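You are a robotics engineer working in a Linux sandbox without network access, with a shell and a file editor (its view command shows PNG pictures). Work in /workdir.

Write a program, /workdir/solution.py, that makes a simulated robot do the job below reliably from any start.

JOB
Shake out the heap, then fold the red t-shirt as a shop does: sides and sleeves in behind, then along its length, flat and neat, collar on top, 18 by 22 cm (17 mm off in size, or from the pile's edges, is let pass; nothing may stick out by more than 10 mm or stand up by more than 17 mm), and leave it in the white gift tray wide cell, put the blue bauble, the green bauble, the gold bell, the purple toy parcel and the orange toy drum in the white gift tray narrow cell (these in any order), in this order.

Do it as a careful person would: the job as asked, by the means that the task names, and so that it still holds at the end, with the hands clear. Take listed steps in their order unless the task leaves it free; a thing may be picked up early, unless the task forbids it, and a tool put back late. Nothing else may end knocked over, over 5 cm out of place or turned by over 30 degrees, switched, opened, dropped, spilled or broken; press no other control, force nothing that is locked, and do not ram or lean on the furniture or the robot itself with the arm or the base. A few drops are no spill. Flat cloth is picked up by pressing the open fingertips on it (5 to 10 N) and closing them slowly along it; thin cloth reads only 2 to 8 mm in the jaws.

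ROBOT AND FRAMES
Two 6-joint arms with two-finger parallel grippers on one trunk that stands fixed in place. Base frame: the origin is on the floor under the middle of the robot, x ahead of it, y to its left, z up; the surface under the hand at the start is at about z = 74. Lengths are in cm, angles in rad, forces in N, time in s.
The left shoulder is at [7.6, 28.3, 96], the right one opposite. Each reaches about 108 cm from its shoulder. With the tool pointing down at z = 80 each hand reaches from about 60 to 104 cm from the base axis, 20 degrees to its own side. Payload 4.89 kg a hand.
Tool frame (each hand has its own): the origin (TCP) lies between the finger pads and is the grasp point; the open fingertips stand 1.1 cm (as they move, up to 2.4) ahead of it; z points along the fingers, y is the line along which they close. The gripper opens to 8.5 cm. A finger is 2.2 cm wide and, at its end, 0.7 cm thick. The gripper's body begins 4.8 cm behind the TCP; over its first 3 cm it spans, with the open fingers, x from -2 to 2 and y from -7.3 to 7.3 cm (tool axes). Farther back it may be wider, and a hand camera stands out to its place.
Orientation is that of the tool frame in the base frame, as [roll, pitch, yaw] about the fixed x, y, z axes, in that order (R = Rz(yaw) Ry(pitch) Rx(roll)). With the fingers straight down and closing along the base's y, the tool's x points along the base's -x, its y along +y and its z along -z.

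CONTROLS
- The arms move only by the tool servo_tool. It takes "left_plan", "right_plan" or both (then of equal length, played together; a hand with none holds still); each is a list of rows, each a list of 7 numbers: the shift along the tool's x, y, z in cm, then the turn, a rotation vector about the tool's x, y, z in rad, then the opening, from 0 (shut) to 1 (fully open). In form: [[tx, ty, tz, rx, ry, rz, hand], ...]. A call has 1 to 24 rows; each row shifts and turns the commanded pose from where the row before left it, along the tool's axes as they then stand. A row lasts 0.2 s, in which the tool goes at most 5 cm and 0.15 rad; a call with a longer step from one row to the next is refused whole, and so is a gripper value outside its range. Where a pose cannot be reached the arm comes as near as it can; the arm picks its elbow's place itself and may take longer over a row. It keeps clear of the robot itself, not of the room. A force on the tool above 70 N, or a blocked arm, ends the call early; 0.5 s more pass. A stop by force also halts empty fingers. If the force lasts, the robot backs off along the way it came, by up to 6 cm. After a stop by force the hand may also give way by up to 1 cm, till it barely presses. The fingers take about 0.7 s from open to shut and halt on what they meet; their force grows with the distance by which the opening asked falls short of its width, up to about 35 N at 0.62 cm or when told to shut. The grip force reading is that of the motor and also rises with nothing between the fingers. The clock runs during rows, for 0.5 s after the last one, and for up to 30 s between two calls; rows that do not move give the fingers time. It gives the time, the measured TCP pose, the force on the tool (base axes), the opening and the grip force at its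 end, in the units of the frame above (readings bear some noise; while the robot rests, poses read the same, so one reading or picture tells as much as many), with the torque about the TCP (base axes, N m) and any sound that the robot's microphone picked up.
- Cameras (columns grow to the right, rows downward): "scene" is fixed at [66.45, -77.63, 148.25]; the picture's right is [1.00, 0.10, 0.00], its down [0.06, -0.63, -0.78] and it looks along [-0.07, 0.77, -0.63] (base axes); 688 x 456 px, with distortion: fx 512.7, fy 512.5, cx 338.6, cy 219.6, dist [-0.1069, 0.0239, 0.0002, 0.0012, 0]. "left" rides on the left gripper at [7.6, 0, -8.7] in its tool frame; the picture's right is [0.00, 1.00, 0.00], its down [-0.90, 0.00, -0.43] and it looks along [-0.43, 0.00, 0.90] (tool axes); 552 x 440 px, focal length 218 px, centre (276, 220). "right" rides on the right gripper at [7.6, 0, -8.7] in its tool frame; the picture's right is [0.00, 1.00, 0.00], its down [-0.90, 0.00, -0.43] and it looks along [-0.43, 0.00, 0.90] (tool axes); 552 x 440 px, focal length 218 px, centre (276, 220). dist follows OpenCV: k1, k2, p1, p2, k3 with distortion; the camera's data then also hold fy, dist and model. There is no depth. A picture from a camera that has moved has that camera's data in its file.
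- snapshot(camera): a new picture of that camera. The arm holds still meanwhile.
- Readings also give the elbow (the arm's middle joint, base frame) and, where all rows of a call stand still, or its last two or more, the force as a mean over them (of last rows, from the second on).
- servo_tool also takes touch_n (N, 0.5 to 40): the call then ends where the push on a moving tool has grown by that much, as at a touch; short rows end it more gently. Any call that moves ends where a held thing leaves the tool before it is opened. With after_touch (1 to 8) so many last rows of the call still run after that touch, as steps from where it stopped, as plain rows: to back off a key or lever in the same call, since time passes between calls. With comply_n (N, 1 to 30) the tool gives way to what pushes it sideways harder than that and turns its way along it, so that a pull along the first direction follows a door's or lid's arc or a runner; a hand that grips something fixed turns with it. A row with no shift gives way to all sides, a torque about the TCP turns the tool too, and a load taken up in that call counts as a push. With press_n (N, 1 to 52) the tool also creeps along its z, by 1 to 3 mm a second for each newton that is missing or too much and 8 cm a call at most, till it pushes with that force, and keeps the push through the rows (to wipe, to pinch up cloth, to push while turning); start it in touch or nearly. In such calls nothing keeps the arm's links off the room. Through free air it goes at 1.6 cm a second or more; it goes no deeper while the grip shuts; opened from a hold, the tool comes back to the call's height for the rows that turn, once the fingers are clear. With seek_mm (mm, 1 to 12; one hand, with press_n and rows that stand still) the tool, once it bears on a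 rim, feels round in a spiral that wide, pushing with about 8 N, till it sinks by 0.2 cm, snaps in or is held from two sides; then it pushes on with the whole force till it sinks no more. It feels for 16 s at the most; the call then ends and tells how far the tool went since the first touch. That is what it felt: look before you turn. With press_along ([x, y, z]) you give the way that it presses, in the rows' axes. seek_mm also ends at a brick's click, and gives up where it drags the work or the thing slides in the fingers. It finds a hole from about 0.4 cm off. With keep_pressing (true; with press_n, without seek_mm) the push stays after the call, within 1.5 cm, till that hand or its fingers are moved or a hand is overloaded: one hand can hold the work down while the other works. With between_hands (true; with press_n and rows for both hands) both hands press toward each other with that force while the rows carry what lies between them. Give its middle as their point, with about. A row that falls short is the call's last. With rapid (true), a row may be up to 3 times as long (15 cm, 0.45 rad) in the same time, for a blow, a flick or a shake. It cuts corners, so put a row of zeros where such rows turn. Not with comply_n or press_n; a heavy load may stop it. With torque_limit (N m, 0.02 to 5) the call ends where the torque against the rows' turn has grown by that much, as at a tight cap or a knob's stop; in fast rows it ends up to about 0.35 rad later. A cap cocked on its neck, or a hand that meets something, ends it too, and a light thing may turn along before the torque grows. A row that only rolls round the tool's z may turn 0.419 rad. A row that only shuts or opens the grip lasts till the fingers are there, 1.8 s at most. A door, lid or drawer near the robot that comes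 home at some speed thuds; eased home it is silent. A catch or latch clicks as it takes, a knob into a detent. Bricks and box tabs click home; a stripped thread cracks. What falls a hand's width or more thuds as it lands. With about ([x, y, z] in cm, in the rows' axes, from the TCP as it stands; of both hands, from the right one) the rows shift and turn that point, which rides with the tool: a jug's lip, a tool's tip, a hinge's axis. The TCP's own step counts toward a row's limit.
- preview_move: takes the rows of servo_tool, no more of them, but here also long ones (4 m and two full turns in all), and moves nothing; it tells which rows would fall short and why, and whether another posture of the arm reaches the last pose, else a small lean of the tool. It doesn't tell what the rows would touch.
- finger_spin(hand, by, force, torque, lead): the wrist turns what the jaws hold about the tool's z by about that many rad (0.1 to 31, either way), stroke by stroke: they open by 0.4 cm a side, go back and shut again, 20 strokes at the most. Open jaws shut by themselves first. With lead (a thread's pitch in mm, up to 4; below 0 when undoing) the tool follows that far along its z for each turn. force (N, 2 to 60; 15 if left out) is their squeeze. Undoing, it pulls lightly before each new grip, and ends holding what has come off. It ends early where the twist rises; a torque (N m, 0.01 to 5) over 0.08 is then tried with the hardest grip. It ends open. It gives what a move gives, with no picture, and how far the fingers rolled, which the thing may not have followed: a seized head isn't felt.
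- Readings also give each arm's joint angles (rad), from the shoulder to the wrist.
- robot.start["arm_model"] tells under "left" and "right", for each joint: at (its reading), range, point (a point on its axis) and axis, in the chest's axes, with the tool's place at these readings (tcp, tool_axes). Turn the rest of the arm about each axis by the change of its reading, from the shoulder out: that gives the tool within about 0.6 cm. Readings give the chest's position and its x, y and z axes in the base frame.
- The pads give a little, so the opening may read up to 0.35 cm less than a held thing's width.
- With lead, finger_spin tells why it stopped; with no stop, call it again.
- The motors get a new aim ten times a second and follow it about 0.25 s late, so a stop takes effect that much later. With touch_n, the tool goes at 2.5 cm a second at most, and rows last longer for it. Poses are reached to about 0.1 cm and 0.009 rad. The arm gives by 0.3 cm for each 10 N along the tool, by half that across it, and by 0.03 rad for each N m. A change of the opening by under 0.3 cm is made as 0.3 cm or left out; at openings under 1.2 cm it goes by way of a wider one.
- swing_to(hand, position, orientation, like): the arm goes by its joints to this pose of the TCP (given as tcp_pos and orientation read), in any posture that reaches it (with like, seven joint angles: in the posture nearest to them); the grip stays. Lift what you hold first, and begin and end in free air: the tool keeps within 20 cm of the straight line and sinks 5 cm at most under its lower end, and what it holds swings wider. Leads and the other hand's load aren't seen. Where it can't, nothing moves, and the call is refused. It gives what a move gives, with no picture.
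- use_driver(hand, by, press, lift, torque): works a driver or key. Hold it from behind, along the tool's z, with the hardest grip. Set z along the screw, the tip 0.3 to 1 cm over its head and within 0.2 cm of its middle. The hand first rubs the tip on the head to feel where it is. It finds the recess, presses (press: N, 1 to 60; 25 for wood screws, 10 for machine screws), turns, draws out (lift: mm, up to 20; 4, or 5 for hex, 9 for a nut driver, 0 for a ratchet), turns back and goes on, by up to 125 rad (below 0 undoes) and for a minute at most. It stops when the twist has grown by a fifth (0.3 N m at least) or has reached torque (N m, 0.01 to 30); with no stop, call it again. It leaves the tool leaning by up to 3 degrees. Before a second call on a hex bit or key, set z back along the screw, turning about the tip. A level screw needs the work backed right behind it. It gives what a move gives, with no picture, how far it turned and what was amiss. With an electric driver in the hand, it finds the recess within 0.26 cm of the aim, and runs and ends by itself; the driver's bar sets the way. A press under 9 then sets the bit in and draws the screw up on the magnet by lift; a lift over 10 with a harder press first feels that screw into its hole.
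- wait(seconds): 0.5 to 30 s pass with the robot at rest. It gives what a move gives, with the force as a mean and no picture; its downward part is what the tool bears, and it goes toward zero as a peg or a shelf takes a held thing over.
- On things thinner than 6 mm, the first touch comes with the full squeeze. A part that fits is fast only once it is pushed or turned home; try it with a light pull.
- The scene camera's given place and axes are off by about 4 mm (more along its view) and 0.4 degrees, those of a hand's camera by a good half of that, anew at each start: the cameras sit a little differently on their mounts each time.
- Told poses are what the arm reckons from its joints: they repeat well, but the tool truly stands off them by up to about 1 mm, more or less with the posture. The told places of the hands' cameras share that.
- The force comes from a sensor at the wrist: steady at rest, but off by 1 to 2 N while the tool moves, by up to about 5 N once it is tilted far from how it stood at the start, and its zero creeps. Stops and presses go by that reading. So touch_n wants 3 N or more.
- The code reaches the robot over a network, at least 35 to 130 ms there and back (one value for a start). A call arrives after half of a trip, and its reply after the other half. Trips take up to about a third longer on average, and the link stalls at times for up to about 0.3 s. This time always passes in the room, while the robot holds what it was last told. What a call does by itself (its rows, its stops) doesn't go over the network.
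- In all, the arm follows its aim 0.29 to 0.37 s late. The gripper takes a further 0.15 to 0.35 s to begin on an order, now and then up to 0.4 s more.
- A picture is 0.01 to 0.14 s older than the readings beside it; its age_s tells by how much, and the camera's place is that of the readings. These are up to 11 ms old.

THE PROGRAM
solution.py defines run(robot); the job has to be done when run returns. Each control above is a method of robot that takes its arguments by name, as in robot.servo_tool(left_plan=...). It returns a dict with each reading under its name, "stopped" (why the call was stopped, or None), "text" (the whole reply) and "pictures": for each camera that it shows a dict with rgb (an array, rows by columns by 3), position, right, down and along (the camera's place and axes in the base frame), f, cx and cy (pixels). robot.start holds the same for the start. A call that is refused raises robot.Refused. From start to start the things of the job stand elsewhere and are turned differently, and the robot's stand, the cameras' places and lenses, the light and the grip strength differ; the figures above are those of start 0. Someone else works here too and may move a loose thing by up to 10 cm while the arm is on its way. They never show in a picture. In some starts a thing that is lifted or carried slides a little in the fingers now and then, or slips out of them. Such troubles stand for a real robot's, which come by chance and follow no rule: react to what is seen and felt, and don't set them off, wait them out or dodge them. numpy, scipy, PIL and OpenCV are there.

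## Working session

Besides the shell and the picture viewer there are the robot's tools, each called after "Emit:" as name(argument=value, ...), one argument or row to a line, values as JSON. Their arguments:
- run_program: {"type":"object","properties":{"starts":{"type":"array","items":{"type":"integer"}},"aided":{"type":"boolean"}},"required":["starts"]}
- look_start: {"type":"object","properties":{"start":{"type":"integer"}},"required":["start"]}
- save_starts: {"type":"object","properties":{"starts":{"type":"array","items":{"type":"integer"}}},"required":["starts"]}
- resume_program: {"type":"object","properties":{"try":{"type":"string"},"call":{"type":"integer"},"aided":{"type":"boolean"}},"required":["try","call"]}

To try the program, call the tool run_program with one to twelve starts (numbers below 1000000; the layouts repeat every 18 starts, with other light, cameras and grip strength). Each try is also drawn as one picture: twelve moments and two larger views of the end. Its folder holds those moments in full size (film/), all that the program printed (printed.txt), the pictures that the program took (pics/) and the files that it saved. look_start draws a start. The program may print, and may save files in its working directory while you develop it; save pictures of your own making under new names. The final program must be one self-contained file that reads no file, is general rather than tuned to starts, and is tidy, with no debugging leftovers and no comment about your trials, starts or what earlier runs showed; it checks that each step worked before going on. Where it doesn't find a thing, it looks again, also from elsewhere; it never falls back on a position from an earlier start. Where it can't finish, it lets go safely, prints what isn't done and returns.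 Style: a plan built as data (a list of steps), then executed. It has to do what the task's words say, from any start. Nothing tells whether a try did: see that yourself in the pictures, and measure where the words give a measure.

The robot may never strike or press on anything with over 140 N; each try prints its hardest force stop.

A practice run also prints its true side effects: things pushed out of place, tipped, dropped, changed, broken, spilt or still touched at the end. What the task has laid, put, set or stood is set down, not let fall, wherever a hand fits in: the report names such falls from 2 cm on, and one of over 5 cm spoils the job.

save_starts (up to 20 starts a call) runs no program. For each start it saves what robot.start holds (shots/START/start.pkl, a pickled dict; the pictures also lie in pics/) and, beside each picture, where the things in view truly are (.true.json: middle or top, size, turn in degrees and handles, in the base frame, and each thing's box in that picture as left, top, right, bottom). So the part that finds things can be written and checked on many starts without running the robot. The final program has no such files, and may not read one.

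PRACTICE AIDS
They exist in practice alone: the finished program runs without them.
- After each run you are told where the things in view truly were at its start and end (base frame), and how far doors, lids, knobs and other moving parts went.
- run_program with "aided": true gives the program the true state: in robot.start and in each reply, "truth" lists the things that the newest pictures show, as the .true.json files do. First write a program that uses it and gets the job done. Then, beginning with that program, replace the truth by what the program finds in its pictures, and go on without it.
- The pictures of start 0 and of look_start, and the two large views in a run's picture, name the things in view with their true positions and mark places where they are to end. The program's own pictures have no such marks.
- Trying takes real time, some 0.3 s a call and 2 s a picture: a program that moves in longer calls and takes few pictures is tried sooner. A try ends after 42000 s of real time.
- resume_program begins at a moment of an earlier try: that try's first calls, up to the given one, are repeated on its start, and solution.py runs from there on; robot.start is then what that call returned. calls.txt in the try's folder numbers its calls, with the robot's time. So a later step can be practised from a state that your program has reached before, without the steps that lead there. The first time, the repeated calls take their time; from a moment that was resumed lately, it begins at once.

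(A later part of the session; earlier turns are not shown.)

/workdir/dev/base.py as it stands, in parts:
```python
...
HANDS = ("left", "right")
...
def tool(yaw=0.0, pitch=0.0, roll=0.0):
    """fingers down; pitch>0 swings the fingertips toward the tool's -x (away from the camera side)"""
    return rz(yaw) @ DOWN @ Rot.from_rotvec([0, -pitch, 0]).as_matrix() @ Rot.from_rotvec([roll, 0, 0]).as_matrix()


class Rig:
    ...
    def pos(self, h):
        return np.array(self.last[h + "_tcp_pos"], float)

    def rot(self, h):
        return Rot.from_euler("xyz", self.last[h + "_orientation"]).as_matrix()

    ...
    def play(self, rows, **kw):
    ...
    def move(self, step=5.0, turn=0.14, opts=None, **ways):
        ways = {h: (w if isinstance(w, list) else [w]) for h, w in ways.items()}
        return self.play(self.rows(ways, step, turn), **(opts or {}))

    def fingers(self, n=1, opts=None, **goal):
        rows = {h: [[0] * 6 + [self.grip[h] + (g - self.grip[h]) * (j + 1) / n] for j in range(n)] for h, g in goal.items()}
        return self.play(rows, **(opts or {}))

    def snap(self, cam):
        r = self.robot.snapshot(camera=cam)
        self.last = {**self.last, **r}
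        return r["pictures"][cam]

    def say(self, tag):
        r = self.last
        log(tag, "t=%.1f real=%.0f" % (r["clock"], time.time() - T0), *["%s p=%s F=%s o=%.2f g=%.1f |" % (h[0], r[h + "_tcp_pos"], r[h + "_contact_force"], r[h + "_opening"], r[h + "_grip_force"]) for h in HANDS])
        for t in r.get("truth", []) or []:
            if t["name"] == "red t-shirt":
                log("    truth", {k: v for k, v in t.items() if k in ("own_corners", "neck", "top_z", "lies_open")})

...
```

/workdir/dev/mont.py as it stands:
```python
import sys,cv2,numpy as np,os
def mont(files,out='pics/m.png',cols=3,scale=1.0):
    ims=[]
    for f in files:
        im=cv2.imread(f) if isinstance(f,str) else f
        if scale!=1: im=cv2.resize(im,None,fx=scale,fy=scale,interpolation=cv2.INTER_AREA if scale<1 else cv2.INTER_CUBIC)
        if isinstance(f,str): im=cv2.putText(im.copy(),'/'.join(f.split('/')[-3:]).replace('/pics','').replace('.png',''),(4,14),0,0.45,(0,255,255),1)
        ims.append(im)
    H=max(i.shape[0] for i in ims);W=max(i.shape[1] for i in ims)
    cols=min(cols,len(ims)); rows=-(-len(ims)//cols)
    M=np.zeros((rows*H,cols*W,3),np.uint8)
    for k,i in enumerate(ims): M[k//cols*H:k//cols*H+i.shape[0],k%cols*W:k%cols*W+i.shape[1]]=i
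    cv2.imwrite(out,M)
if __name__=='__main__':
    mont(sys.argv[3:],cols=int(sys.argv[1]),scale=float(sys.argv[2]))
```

Emit:
resume_program(
  try="004_start0",
  call=13,
  aided=true,
)

```text
start 0: the program ran to its end; ended at 37 s after 7 calls; force stops 0; side effects: none; picture: runs/005_start0/film.png
truly, at the start (base frame, cm): white gift tray wide cell top [56.0, 23.6, 74.4], turned -90.0 degrees; red t-shirt middle [50.0, -19.2, 77.6], its own corners (two of the hem, then the upper outer ends) [[43.8, -19.6, 74.1], [49.0, -19.1, 74.1], [53.7, -28.8, 74.1], [45.5, -12.3, 74.1]], the middle of its top edge [56.6, -20.7, 75.0], 18% lying open; blue bauble middle [37.0, 11.4, 76.5], turned -86.0 degrees; white gift tray narrow cell top [56.0, 8.6, 74.4], turned -90.0 degrees; green bauble middle [37.4, 5.4, 76.5], turned -86.0 degrees; gold bell middle [36.7, 17.4, 75.9], turned -86.0 degrees; purple toy parcel middle [36.3, 23.4, 75.8], turned -80.0 degrees; orange toy drum middle [35.9, 29.4, 75.7], turned -86.0 degrees; white gift tray middle [56.0, 20.5, 76.0], turned -90.0 degrees; trimmings card middle [36.7, 17.4, 74.4], turned -86.0 degrees; checked tea towel middle [89.7, 12.1, 76.9], its own corners [[81.0, 22.6, 76.1], [88.7, 21.5, 74.1], [95.7, 1.6, 74.2], [83.9, 17.1, 80.3]], 16% lying open
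truly, at the end (base frame, cm): white gift tray wide cell top [56.0, 23.6, 74.4], turned -90.0 degrees; red t-shirt middle [44.6, -26.1, 74.7], its own corners (two of the hem, then the upper outer ends) [[64.6, -11.7, 75.1], [63.5, -42.8, 74.3], [39.5, -47.7, 75.3], [38.4, -3.8, 74.9]], the middle of its top edge [43.4, -25.9, 74.6], 69% lying open; blue bauble middle [37.0, 11.4, 76.5], turned -86.0 degrees; white gift tray narrow cell top [56.0, 8.6, 74.4], turned -90.0 degrees; green bauble middle [37.4, 5.4, 76.5], turned -86.0 degrees; shirt carton middle [86.9, -27.2, 76.5], turned -101.0 degrees; white gift tray middle [56.0, 20.5, 76.0], turned -90.0 degrees; trimmings card middle [36.7, 17.4, 74.4], turned -86.0 degrees
```

```bash
cd /workdir; d=$(ls -d runs/005*); echo $d; cat $d/log.txt; python3 dev/mont.py 2 1.5 $(ls $d/pics/*right.png | tail -2)
```

```text
runs/005_start0
down t=30.9 real=214 l p=[38.51, -3.68, 77.36] F=[0.3, -3.1, 0.2] o=0.35 g=34.8 | r p=[38.41, -48.22, 77.4] F=[0.9, 2.5, 0.6] o=0.32 g=34.8 |
    truth {'top_z': 77.1, 'own_corners': [[64.7, -11.7, 75.1], [63.6, -42.8, 74.3], [39.2, -48.3, 75.4], [38.7, -3.6, 74.7]], 'lies_open': 0.67, 'neck': [43.3, -25.7, 74.6]}
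flat t=35.7 real=233 l p=[55.71, 19.16, 109.82] F=[-0.4, -1.2, -0.8] o=8.48 g=0.1 | r p=[65.43, -26.06, 108.0] F=[0.2, -0.4, -0.5] o=8.51 g=0.0 |
    truth {'top_z': 77.4, 'own_corners': [[64.6, -11.7, 75.1], [63.5, -42.8, 74.3], [39.5, -47.7, 75.3], [38.4, -3.8, 74.9]], 'lies_open': 0.69, 'neck': [43.4, -25.9, 74.6]}
```

View /workdir/pics/m.png

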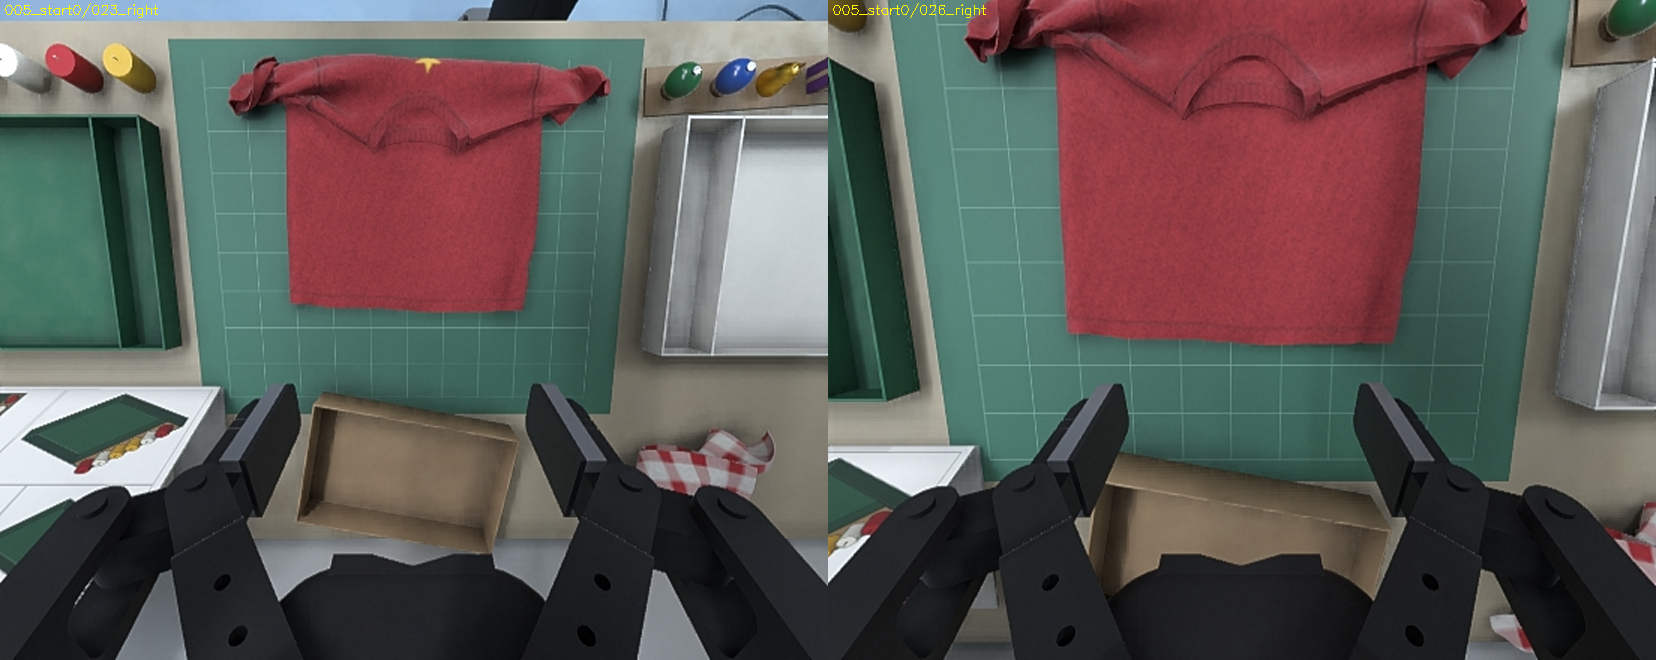

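```bash
cd /workdir; cat runs/005_start0/calls.txt | tail -3; cat > dev/e5.py <<'EOF'
def run(robot):
    g = Rig(robot)
    m = np.array([55.5, -26])
    pl, pr = (63.0, -14.0), (61.3, -41.3)
    Rl, Rr = tool(0), tool(np.pi / 2)
    g.move(left=[((*pl, 88), Rl, 0.45), ((*pl, 77.2),)], right=[((*pr, 88), Rr, 0.45), ((*pr, 77.2),)])
    g.move(left=((*pl, 75.5),), right=((*pr, 75.5),), step=0.5, opts=dict(touch_n=4))
    g.say("touch")
    g.fingers(n=3, opts=dict(press_n=6), left=0, right=0)
    g.say("shut")
    g.snap("left"); g.snap("right")
    yl, yr = pl[1], pr[1]
    way = [(60, 90), (45, 122)]
    g.move(left=[((x, yl, z),) for x, z in way], right=[((x, yr, z),) for x, z in way])
    g.snap("scene"); g.snap("left")
    g.say("hang")
    way = [(36, 118), (37, 115), (70, 80), (72, 77.3)]
    g.move(left=[((x, yl, z),) for x, z in way], right=[((x, yr, z),) for x, z in way], step=4)
    g.say("down")
    g.fingers(left=0.5, right=0.5)
    g.move(left=[((72, yl, 90),), ((m[0], m[1] + 45, 110), tool(0), 1)], right=[((72, yr, 90),), ((m[0] + 10, m[1], 108), tool(0, -0.3), 1)])
    g.snap("right")
    g.say("flat")
EOF
cat dev/base.py dev/e5.py > solution.py
```

```text
18 35.8 s snapshot
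19 37.1 s servo_tool
20 37.1 s snapshot
```

Emit:
resume_program(
  try="005_start0",
  call=20,
  aided=true,
)

```text
start 0: the program ran to its end; ended at 62 s after 12 calls; force stops 0; side effects: none; picture: runs/006_start0/film.png
truly, at the start (base frame, cm): white gift tray wide cell top [56.0, 23.6, 74.4], turned -90.0 degrees; red t-shirt middle [50.0, -19.2, 77.6], its own corners (two of the hem, then the upper outer ends) [[43.8, -19.6, 74.1], [49.0, -19.1, 74.1], [53.7, -28.8, 74.1], [45.5, -12.3, 74.1]], the middle of its top edge [56.6, -20.7, 75.0], 18% lying open; blue bauble middle [37.0, 11.4, 76.5], turned -86.0 degrees; white gift tray narrow cell top [56.0, 8.6, 74.4], turned -90.0 degrees; green bauble middle [37.4, 5.4, 76.5], turned -86.0 degrees; gold bell middle [36.7, 17.4, 75.9], turned -86.0 degrees; purple toy parcel middle [36.3, 23.4, 75.8], turned -80.0 degrees; orange toy drum middle [35.9, 29.4, 75.7], turned -86.0 degrees; white gift tray middle [56.0, 20.5, 76.0], turned -90.0 degrees; trimmings card middle [36.7, 17.4, 74.4], turned -86.0 degrees; checked tea towel middle [89.7, 12.1, 76.9], its own corners [[81.0, 22.6, 76.1], [88.7, 21.5, 74.1], [95.7, 1.6, 74.2], [83.9, 17.1, 80.3]], 16% lying open
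truly, at the end (base frame, cm): white gift tray wide cell top [56.0, 23.6, 74.4], turned -90.0 degrees; red t-shirt middle [52.5, -26.9, 74.6], its own corners (two of the hem, then the upper outer ends) [[74.2, -11.5, 74.3], [73.1, -42.3, 74.2], [46.2, -45.6, 74.8], [44.1, -11.3, 74.1]], the middle of its top edge [33.1, -27.6, 74.3], 88% lying open; blue bauble middle [37.0, 11.4, 76.5], turned -86.0 degrees; white gift tray narrow cell top [56.0, 8.6, 74.4], turned -90.0 degrees; green bauble middle [37.4, 5.4, 76.5], turned -86.0 degrees; gold bell middle [36.7, 17.4, 75.9], turned -86.0 degrees; purple toy parcel middle [36.3, 23.4, 75.8], turned -80.0 degrees; orange toy drum middle [35.9, 29.4, 75.7], turned -86.0 degrees; white gift tray middle [56.0, 20.5, 76.0], turned -90.0 degrees; shirt carton middle [86.9, -27.2, 76.5], turned -101.0 degrees; trimmings card middle [36.7, 17.4, 74.4], turned -86.0 degrees
```

```bash
cd /workdir; d=$(ls -d runs/006*); echo $d; cat $d/log.txt; python3 dev/mont.py 3 1.0 $(ls $d/pics/*.png | tail -5)
```

```text
runs/006_start0
stopped: stopped in row 4 (left hand): the force on the tool changed by as much as was asked; the c
touch t=42.2 real=73 l p=[62.86, -14.06, 76.59] F=[-0.3, -0.9, 1.6] o=3.84 g=0.1 | r p=[61.28, -41.33, 76.54] F=[0.1, 0.0, 1.0] o=3.81 g=0.2 |
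    truth {'top_z': 77.4, 'own_corners': [[64.6, -11.7, 74.1], [63.5, -42.9, 74.1], [39.5, -47.7, 75.3], [38.4, -3.8, 74.9]], 'lies_open': 0.69, 'neck': [43.4, -25.9, 74.6]}
shut t=49.3 real=174 l p=[62.94, -14.1, 76.71] F=[-0.8, -2.4, 5.2] o=0.45 g=8.0 | r p=[61.31, -41.31, 76.63] F=[-0.6, 0.2, 6.6] o=0.40 g=12.1 |
    truth {'top_z': 77.5, 'own_corners': [[64.9, -13.6, 74.1], [62.2, -42.9, 74.1], [41.3, -48.2, 75.3], [38.5, -4.2, 75.1]], 'lies_open': 0.65, 'neck': [44.2, -26.1, 74.6]}
hang t=52.3 real=206 l p=[44.9, -14.24, 121.59] F=[0.0, -1.4, -0.6] o=0.40 g=7.9 | r p=[44.95, -41.44, 121.7] F=[0.1, 0.4, -0.9] o=0.40 g=11.8 |
    truth {'top_z': 120.7, 'own_corners': [[47.0, -13.9, 119.0], [45.9, -42.9, 118.5], [45.4, -46.8, 88.6], [43.4, -10.6, 87.7]], 'lies_open': 0.15, 'neck': [43.4, -27.0, 81.3]}
down t=56.9 real=240 l p=[72.19, -13.92, 77.52] F=[0.8, -1.1, -0.2] o=0.40 g=7.9 | r p=[71.84, -41.25, 77.29] F=[-0.5, 0.6, 0.6] o=0.40 g=12.6 |
    truth {'top_z': 78.0, 'own_corners': [[74.3, -13.6, 74.8], [72.8, -42.6, 74.1], [46.2, -45.6, 74.8], [44.1, -11.3, 74.1]], 'lies_open': 0.87, 'neck': [33.1, -27.6, 74.3]}
flat t=62.3 real=250 l p=[55.46, 19.04, 110.02] F=[0.5, -0.8, -0.6] o=8.51 g=0.0 | r p=[65.48, -26.0, 107.93] F=[0.1, 0.2, -0.8] o=8.51 g=0.1 |
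    truth {'top_z': 78.0, 'own_corners': [[74.2, -11.5, 74.3], [73.1, -42.3, 74.2], [46.2, -45.6, 74.8], [44.1, -11.3, 74.1]], 'lies_open': 0.88, 'neck': [33.1, -27.6, 74.3]}
```

View /workdir/pics/m.png

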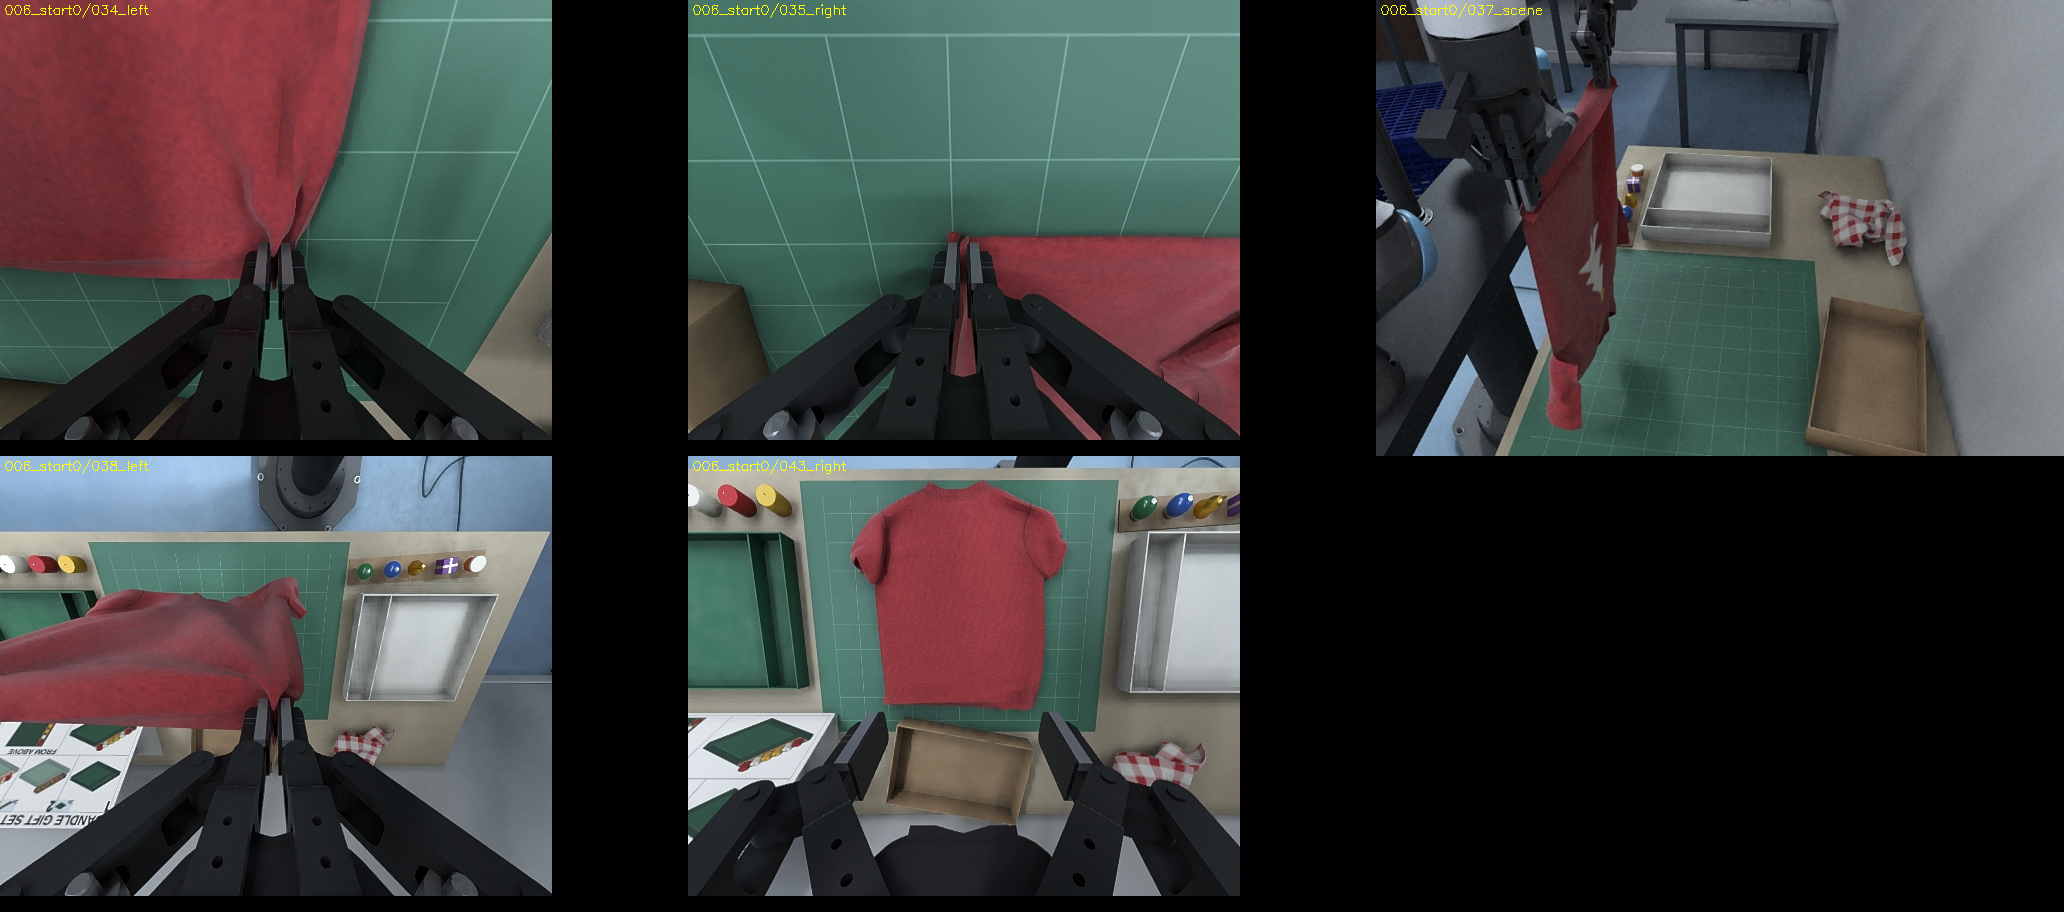

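```bash
cd /workdir; cat > dev/tools.py <<'EOF'
import json,cv2,numpy as np,glob,sys
from mont import mont
def load(f):
    c=json.load(open(f.replace('.png','.json')))
    c={k:(np.array(v) if isinstance(v,list) else v) for k,v in c.items()}
    c['rgb']=cv2.imread(f)[:,:,::-1].copy()
    return c
def project(c,P):
    d=np.asarray(P,float)-c['position']
    z=d@c['along']; x=d@c['right']/z; y=d@c['down']/z
    if 'dist' in c:
        k1,k2,p1,p2,k3=c['dist']; r=x*x+y*y; f=1+k1*r+k2*r*r+k3*r**3
        x,y=x*f+2*p1*x*y+p2*(r+2*x*x), y*f+p1*(r+2*y*y)+2*p2*x*y
    return np.stack([c['cx']+c['f']*x,c['cy']+c.get('fy',c['f'])*y],-1)
def ortho(c,x0,x1,y0,y1,s=10,z=74.3,grid=True):
    X,Y=np.meshgrid(x0+np.arange(int((x1-x0)*s))/s,y0+np.arange(int((y1-y0)*s))/s,indexing='ij')
    uv=project(c,np.stack([X,Y,X*0+z],-1)).astype(np.float32)-0.5
    im=cv2.remap(c['rgb'][:,:,::-1].copy(),uv[...,0],uv[...,1],cv2.INTER_CUBIC)
    if grid:
        for x in range(int(np.ceil(x0/5))*5,int(x1),5):
            cv2.line(im,(0,int((x-x0)*s)),(8,int((x-x0)*s)),(0,255,255)); cv2.putText(im,str(x),(10,int((x-x0)*s)+4),0,0.35,(0,255,255))
            for y in range(int(np.ceil(y0/5))*5,int(y1),5): cv2.circle(im,(int((y-y0)*s),int((x-x0)*s)),1,(0,255,255),-1)
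        for y in range(int(np.ceil(y0/5))*5,int(y1),5): cv2.putText(im,str(y),(int((y-y0)*s)-10,10),0,0.35,(0,255,255))
    return im
EOF
cd dev; python3 -c "
from tools import *
c=load('../runs/006_start0/pics/043_right.png')
cv2.imwrite('../pics/m.png',ortho(c,28,80,-57,5,16))"
```

```text
(no output)
```

View /workdir/pics/m.png

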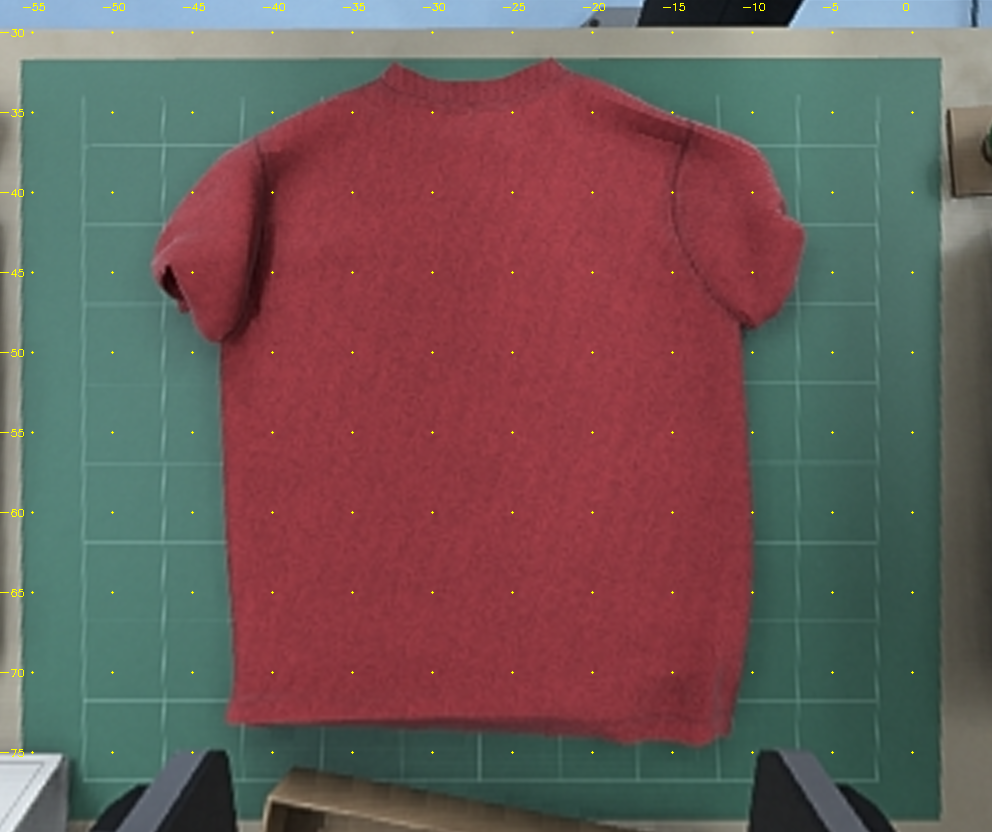

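```bash
cd /workdir; tail -1 runs/006_start0/calls.txt; cat > dev/common.py <<'EOF'
def thing(g, n):
    return [t for t in g.last["truth"] if t["name"] == n][0]

def tip_z(R, ahead=2.4):
    """TCP height over the table at which the fingertips touch."""
    return 74.0 + ahead * -R[2, 2] + 1.1 * abs(R[2, 0])

def tcp_for(p, R, lift=0.0):
    """TCP for the fingertip's lowest edge at p."""
    e = 2.4 * R[:, 2] - 1.1 * np.sign(R[2, 0]) * R[:, 0] * min(1, abs(R[2, 0]) / 0.3)
    return np.array([p[0] - e[0], p[1] - e[1], tip_z(R) + lift])

def pinch2(g, spots, width=3.5, n=5, force=6, above=8, clear=0.9):
    g.move(**{h: [(tcp_for(p, R, above), R, width / 8.5), (tcp_for(p, R, clear),)] for h, (p, R) in spots.items()})
    g.move(**{h: (tcp_for(p, R, -0.6),) for h, (p, R) in spots.items()}, step=0.5, opts=dict(touch_n=4))
    g.say("touch")
    w = width / 8.5
    rows = {h: [[0.003, 0, 0, 0, 0, 0, w]] * 2 + [[0.003, 0, 0, 0, 0, 0, v] for v in list(np.linspace(w, 0.16, n)[1:]) + [0, 0, 0]] for h in spots}
    g.play(rows, press_n=force)
    g.say("shut")

def look(g, m, z=104):
    g.move(left=[(g.pos("left") + (0, 0, 8),), ((m[0] - 5, m[1] + 40, 105), tool(0), 1)], right=[(g.pos("right") + (0, 0, 8),), ((m[0] + 8, m[1], z), tool(0, -0.3), 1)])
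    g.snap("right")
    g.say("look")
EOF
cat > dev/e6.py <<'EOF'
def side(g, spots, line, ends):
    pinch2(g, spots)
    ways = {}
    for h, (p, R) in spots.items():
        r = p[1] - line
        ways[h] = [(tcp_for((p[0], line + r * np.cos(a)), R, 0.8 * abs(r) * np.sin(a) + 0.8 * a / np.pi), R) for a in np.linspace(0, np.pi, 9)[1:]]
    g.move(step=3, **ways)
    g.snap("scene")
    g.say("over")
    g.fingers(left=0.3, right=0.3)

def run(robot):
    g = Rig(robot)
    m = np.array([53, -27])
    g.move(left=((38, -15, 90), tool(-1.3, 0.4)), right=((72, -41, 90), tool(np.pi / 2)))
    side(g, {"left": ((42, -44.5), tool(-1.3, 0.4)), "right": ((70.8, -41.5), tool(np.pi / 2))}, -35.7, None)
    look(g, m)
    g.move(left=((41, -5, 90), tool(0)), right=((72, -13, 90), tool(0)))
    side(g, {"left": ((42, -8.5), tool(0)), "right": ((72.5, -12.5), tool(0))}, -18.3, None)
    look(g, m)
EOF
cat dev/base.py dev/common.py dev/e6.py > solution.py
```

```text
32 62.3 s snapshot
```

Emit:
resume_program(
  try="006_start0",
  call=32,
  aided=true,
)

```text
start 0: the program ran to its end; ended at 110 s after 18 calls; force stops 0; side effects: none; picture: runs/007_start0/film.png
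truly, at the start (base frame, cm): white gift tray wide cell top [56.0, 23.6, 74.4], turned -90.0 degrees; red t-shirt middle [50.0, -19.2, 77.6], its own corners (two of the hem, then the upper outer ends) [[43.8, -19.6, 74.1], [49.0, -19.1, 74.1], [53.7, -28.8, 74.1], [45.5, -12.3, 74.1]], the middle of its top edge [56.6, -20.7, 75.0], 18% lying open; blue bauble middle [37.0, 11.4, 76.5], turned -86.0 degrees; white gift tray narrow cell top [56.0, 8.6, 74.4], turned -90.0 degrees; green bauble middle [37.4, 5.4, 76.5], turned -86.0 degrees; gold bell middle [36.7, 17.4, 75.9], turned -86.0 degrees; purple toy parcel middle [36.3, 23.4, 75.8], turned -80.0 degrees; orange toy drum middle [35.9, 29.4, 75.7], turned -86.0 degrees; white gift tray middle [56.0, 20.5, 76.0], turned -90.0 degrees; trimmings card middle [36.7, 17.4, 74.4], turned -86.0 degrees; checked tea towel middle [89.7, 12.1, 76.9], its own corners [[81.0, 22.6, 76.1], [88.7, 21.5, 74.1], [95.7, 1.6, 74.2], [83.9, 17.1, 80.3]], 16% lying open
truly, at the end (base frame, cm): white gift tray wide cell top [56.0, 23.6, 74.4], turned -90.0 degrees; red t-shirt middle [52.9, -25.4, 75.1], its own corners (two of the hem, then the upper outer ends) [[74.4, -22.6, 75.7], [71.6, -30.3, 76.2], [44.9, -29.2, 76.2], [44.8, -24.7, 77.0]], the middle of its top edge [33.5, -25.9, 74.3], 40% lying open; blue bauble middle [37.0, 11.4, 76.5], turned -86.0 degrees; white gift tray narrow cell top [56.0, 8.6, 74.4], turned -90.0 degrees; green bauble middle [37.4, 5.4, 76.5], turned -86.0 degrees; gold bell middle [36.7, 17.4, 75.9], turned -86.0 degrees; purple toy parcel middle [36.3, 23.4, 75.8], turned -80.0 degrees; orange toy drum middle [35.9, 29.4, 75.7], turned -86.0 degrees; white gift tray middle [56.0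, 20.5, 76.0], turned -90.0 degrees; trimmings card middle [36.7, 17.4, 74.4], turned -86.0 degrees; shirt carton middle [86.9, -27.2, 76.5], turned -101.0 degrees
```

```bash
cd /workdir; d=$(ls -d runs/007*); echo $d; cat $d/log.txt; python3 dev/mont.py 2 1.2 $(ls $d/pics/*.png | tail -4)
```

```text
runs/007_start0
stopped: stopped in row 4 (right hand): the force on the tool changed by as much as was asked; the 
touch t=69.4 real=176 l p=[42.08, -44.6, 77.02] F=[0.8, -1.1, 1.4] o=3.52 g=0.4 | r p=[70.84, -41.45, 76.67] F=[-0.1, 0.6, 1.8] o=3.55 g=0.4 |
    truth {'top_z': 77.0, 'own_corners': [[74.3, -11.5, 74.3], [73.0, -42.0, 74.1], [46.1, -45.5, 74.8], [44.1, -11.3, 74.1]], 'lies_open': 0.88, 'neck': [33.1, -27.6, 74.3]}
shut t=78.1 real=286 l p=[42.21, -44.72, 76.88] F=[2.2, -0.3, 6.1] o=0.45 g=6.4 | r p=[70.78, -41.46, 76.66] F=[-0.5, 0.5, 6.6] o=0.45 g=5.3 |
    truth {'top_z': 77.0, 'own_corners': [[74.5, -11.1, 74.3], [71.8, -42.0, 74.1], [45.3, -46.2, 74.7], [44.3, -11.4, 74.1]], 'lies_open': 0.88, 'neck': [33.3, -27.8, 74.2]}
over t=81.5 real=321 l p=[42.04, -27.09, 77.26] F=[1.0, -3.1, 4.6] o=0.40 g=5.7 | r p=[70.85, -29.9, 77.2] F=[-0.8, -1.6, 5.4] o=0.45 g=4.5 |
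    truth {'top_z': 77.0, 'own_corners': [[74.4, -11.0, 74.3], [71.4, -30.7, 74.6], [44.3, -30.1, 76.1], [44.3, -11.4, 74.1]], 'lies_open': 0.64, 'neck': [33.2, -27.6, 74.3]}
look t=87.1 real=356 l p=[47.8, 13.05, 104.7] F=[1.0, -0.6, -0.8] o=8.51 g=0.0 | r p=[61.05, -27.03, 103.72] F=[0.9, -0.1, -0.6] o=8.51 g=0.1 |
    truth {'top_z': 77.8, 'own_corners': [[74.6, -10.7, 74.4], [71.8, -30.8, 76.1], [45.1, -30.3, 76.2], [44.4, -11.5, 74.1]], 'lies_open': 0.65, 'neck': [33.3, -27.5, 74.3]}
stopped: stopped in row 4 (left hand): the force on the tool changed by as much as was asked; the c
touch t=91.7 real=367 l p=[42.03, -8.52, 76.77] F=[-0.4, -0.1, 2.0] o=3.47 g=0.0 | r p=[72.49, -12.55, 76.65] F=[0.0, -0.3, -0.2] o=3.47 g=0.1 |
    truth {'top_z': 77.8, 'own_corners': [[74.6, -10.7, 74.2], [71.8, -30.8, 76.1], [45.1, -30.3, 76.2], [44.6, -11.4, 74.1]], 'lies_open': 0.65, 'neck': [33.3, -27.5, 74.3]}
shut t=100.1 real=455 l p=[42.03, -8.53, 76.83] F=[0.3, -1.9, 4.6] o=0.32 g=6.7 | r p=[72.6, -12.58, 76.59] F=[-1.1, -0.4, 5.8] o=0.45 g=6.8 |
    truth {'top_z': 77.8, 'own_corners': [[74.6, -12.5, 74.1], [71.8, -29.9, 76.1], [45.2, -29.5, 76.2], [44.6, -10.3, 74.1]], 'lies_open': 0.63, 'neck': [33.5, -26.7, 74.3]}
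over t=103.8 real=487 l p=[41.95, -28.1, 77.31] F=[0.1, 1.4, 8.2] o=0.29 g=6.0 | r p=[72.53, -24.12, 77.06] F=[0.0, -0.6, 5.5] o=0.45 g=7.4 |
    truth {'top_z': 78.1, 'own_corners': [[74.5, -23.9, 74.6], [71.8, -29.9, 76.1], [44.7, -29.6, 76.1], [44.7, -26.0, 76.3]], 'lies_open': 0.4, 'neck': [33.5, -26.9, 74.3]}
look t=109.6 real=527 l p=[47.92, 13.16, 104.21] F=[0.3, -0.8, -0.4] o=8.51 g=0.1 | r p=[60.98, -26.92, 103.59] F=[0.5, 0.4, -1.8] o=8.51 g=0.1 |
    truth {'top_z': 78.4, 'own_corners': [[74.4, -22.6, 75.7], [71.6, -30.3, 76.2], [44.9, -29.2, 76.2], [44.8, -24.7, 77.0]], 'lies_open': 0.4, 'neck': [33.5, -25.9, 74.3]}
```

View /workdir/pics/m.png

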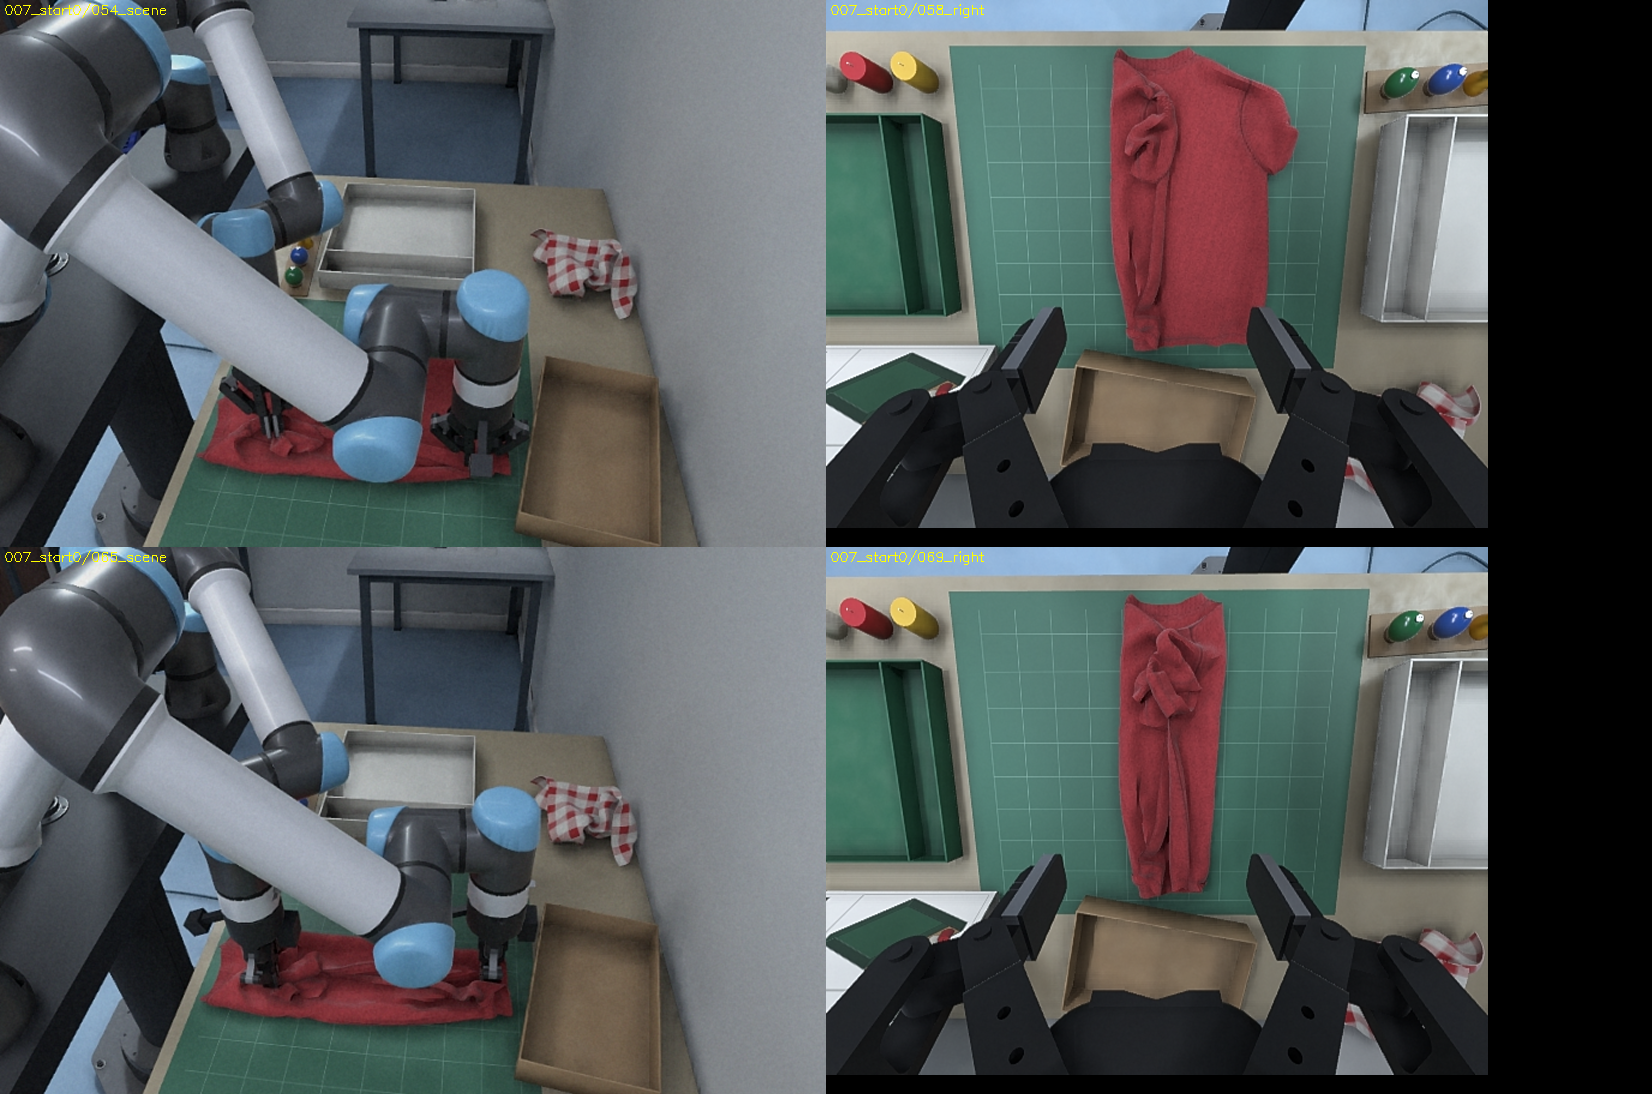

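```bash
cd /workdir/dev; python3 -c "
from tools import *
mont([ortho(load('../runs/007_start0/pics/%s_right.png'%k),28,80,-45,-5,15,z=75) for k in ['058','069']],out='../pics/m.png')"; cat ../runs/007_start0/calls.txt | tail -18 | tr '\n' ';'
```

```text
33 65.5 s servo_tool;34 68.0 s servo_tool;35 69.4 s servo_tool;36 78.1 s servo_tool;37 81.5 s servo_tool;38 81.5 s snapshot;39 83.6 s servo_tool;40 87.1 s servo_tool;41 87.2 s snapshot;42 88.9 s servo_tool;43 90.4 s servo_tool;44 91.7 s servo_tool;45 100.1 s servo_tool;46 103.8 s servo_tool;47 103.8 s snapshot;48 106.5 s servo_tool;49 109.6 s servo_tool;50 109.6 s snapshot;
```

View /workdir/pics/m.png

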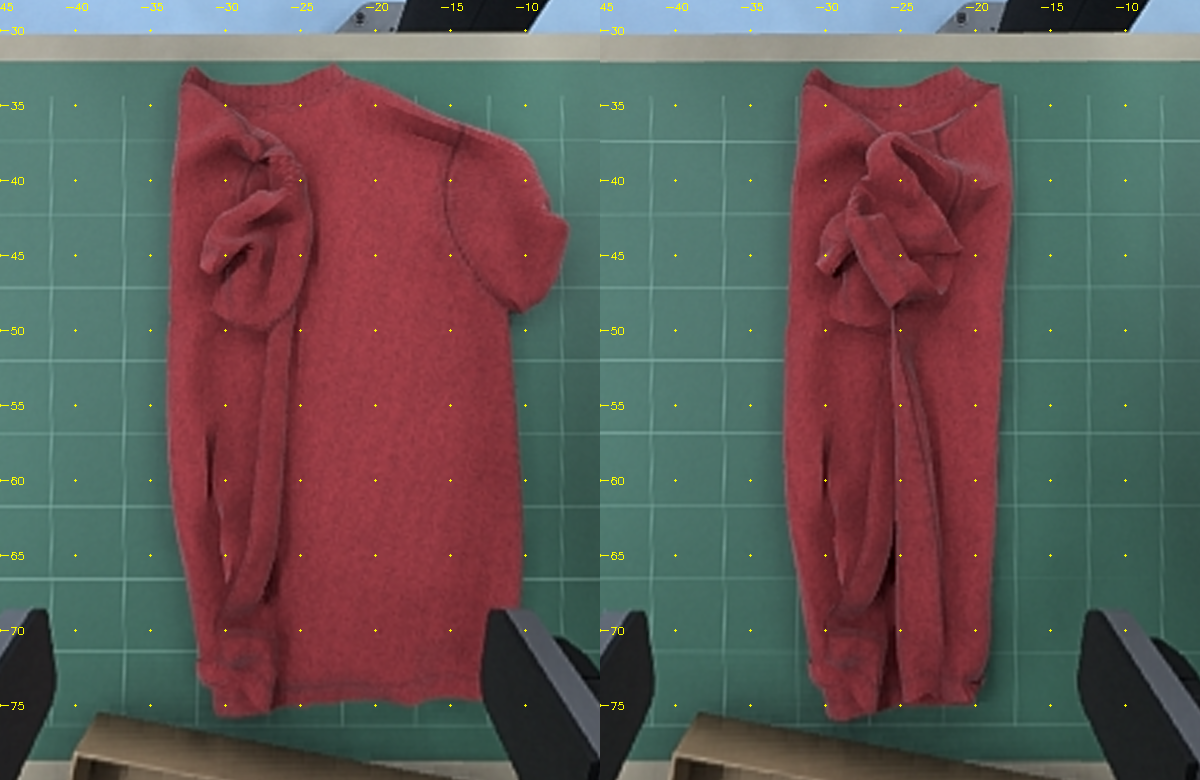

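```bash
cd /workdir; python3 - <<'EOF'
import pickle
sig={}
for i in range(18):
    d=pickle.load(open(f'shots/{i}/start.pkl','rb')); sig[i]=(d['left_tcp_pos'],d['right_tcp_pos'])
open('dev/which.py','w').write("SIG = %r\ndef which(robot):\n    return min(SIG, key=lambda i: np.linalg.norm(np.array(SIG[i]) - [robot.start['left_tcp_pos'], robot.start['right_tcp_pos']]))\n" % sig)
EOF
cat > dev/e7.py <<'EOF'
def pinch(g, spots, mode, width=3.5, above=8):
    g.move(**{h: [(tcp_for(p, R, above), R, width / 8.5), (tcp_for(p, R, 0.9),)] for h, (p, R) in spots.items()})
    g.move(**{h: (tcp_for(p, R, -0.6),) for h, (p, R) in spots.items()}, step=0.5, opts=dict(touch_n=4))
    g.say("touch")
    w = width / 8.5
    if mode == 0:
        g.play({h: [[0] * 6 + [0]] for h in spots}, press_n=6)
    elif mode == 1:
        g.play({h: [[0, 0, 0.1, 0, 0, 0, w * 0.75], [0, 0, -0.02, 0, 0, 0, w * 0.45], [0, 0, -0.02, 0, 0, 0, 0], [0] * 7, [0] * 7] for h in spots})
    else:
        g.play({h: [[0, 0, 0.08, 0, 0, 0, 0], [0] * 7] for h in spots})
    g.say("shut%d" % mode)

def shake(g, axis, amp=5, n=2):
    rows = {}
    for h in HANDS:
        d = g.rot(h).T @ np.array(axis, float) * amp
        one = [[*(k * d), 0, 0, 0, 0] for k in (1, -1)]
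        rows[h] = one * (n + 1)
    g.play(rows, rapid=True)

def lay(g, x0, x1, depth, step=4, rapid=False, t0=0, t1=0):
    s = np.sign(x1 - x0)
    way = [(x0, 76.5 + depth + 2, t0), (x0 + s * 1.5, 76.5 + depth - 2.5, t0), (x1 - 2.5 * s, 80, t1), (x1, 77.3, t1)]
    ys = {h: g.pos(h)[1] for h in HANDS}
    yaw = {h: np.arctan2(-g.rot(h)[0, 1], g.rot(h)[1, 1]) for h in HANDS}
    W = {h: [((x, ys[h], z), Rot.from_rotvec([0, -t, 0]).as_matrix() @ tool(yaw[h])) for x, z, t in way] for h in HANDS}
    if rapid:
        g.move(**{h: W[h][:1] for h in HANDS})
        g.move(step=step, opts=dict(rapid=True), **{h: W[h][1:] for h in HANDS})
    else:
        g.move(step=step, **W)
    g.say("down")
    g.fingers(left=0.4, right=0.4)

def run(robot):
    g = Rig(robot)
    k = which(robot)
    v = [0, 2, 8, 9, 5, 7, 10, 4].index(k)
    mode = v % 3
    S = lambda: thing(g, "red t-shirt")
    tray = np.array(thing(g, "white gift tray")["centre"][:2])
    m = tray + (-0.5, -46.5)
    c = np.array(S()["centre"][:2])
    p = np.array(S()["own_corners"][2][:2])
    u = (p - c) / np.linalg.norm(p - c)
    yaw = (np.arctan2(u[1], u[0]) + np.pi / 2) % np.pi - np.pi / 2
    pinch(g, {"right": (p - u, tool(yaw))}, mode)
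    g.move(right=[((*p, 90),), ((m[0], m[1] + 15, 128), tool(0))])
    g.move(right=[((m[0], m[1] + 15, 120),), ((m[0], m[1] - 24, 82),)], left=[(None,), ((m[0], m[1] + 20, 100), tool(0, -0.3))], step=4)
    g.snap("left")
    p = np.array(S()["own_corners"][3][:2])
    u = p - np.array(S()["neck"][:2]); u /= np.linalg.norm(u)
    pinch(g, {"left": (p - u, tool(0))}, mode)
    g.move(left=[((*g.pos("left")[:2], 90),), ((m[0] + 5, m[1] + 19, 113),)], right=[((*g.pos("right")[:2], 90),), ((m[0] + 5, m[1] - 19, 113),)])
    g.move(left=((m[0] + 5, m[1] + 26, 113),), right=((m[0] + 5, m[1] - 26, 113),), step=0.5, opts=dict(touch_n=3))
    g.say("stretched")
    lay(g, m[0] + 15, m[0] - 17, 31, t0=0.3)
    look(g, m)
    C = np.array(S()["own_corners"])[:, :2]
    a, b = sorted(C[:2], key=lambda q: -q[1])
    u = (a - b) / np.linalg.norm(a - b); w = np.array([u[1], -u[0]])
    pinch(g, {"left": (a - 2 * u - 1.3 * w, tool(0)), "right": (b + 2 * u - 1.3 * w, tool(0))}, mode)
    d = (g.pos("left")[1] - g.pos("right")[1]) / 2
    g.move(left=[((a[0] - 3, m[1] + d, 90),), ((m[0] - 10, m[1] + d, 124),)], right=[((a[0] - 3, m[1] - d, 90),), ((m[0] - 10, m[1] - d, 124),)])
    g.snap("scene")
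    if v in (1, 5): shake(g, (0, 0, 1), 8)
    if v in (2, 6): shake(g, (1, 0, 0), 8)
    g.snap("scene")
    g.say("hang")
    lay(g, m[0] - 20, m[0] + 15, 40, step=12 if v in (3, 7) else 4, rapid=v in (3, 7))
    look(g, m)
    C = np.array(S()["own_corners"])[:, :2]
    hem = C[:2].mean(0); n = np.array(S()["neck"][:2])
    w = (hem - n) / np.linalg.norm(hem - n); u = np.array([-w[1], w[0]])
    half, down = (13.0, 4.8) if v < 4 else (9.5, 3.2)
    pinch(g, {"left": (n + half * u + down * w, tool(0)), "right": (n - half * u + down * w, tool(0))}, mode)
    g.move(left=[((n[0] + 10, m[1] + half, 90),), ((m[0] + 5, m[1] + half, 118),)], right=[((n[0] + 10, m[1] - half, 90),), ((m[0] + 5, m[1] - half, 118),)])
    if v % 2: shake(g, (0, 0, 1), 8)
    g.snap("scene")
    g.say("hang2")
    lay(g, m[0] + 16, m[0] - 19, 37, t0=0.4)
    look(g, m)
EOF
cat dev/base.py dev/common.py dev/which.py dev/e7.py > solution.py
```

```text
(no output)
```

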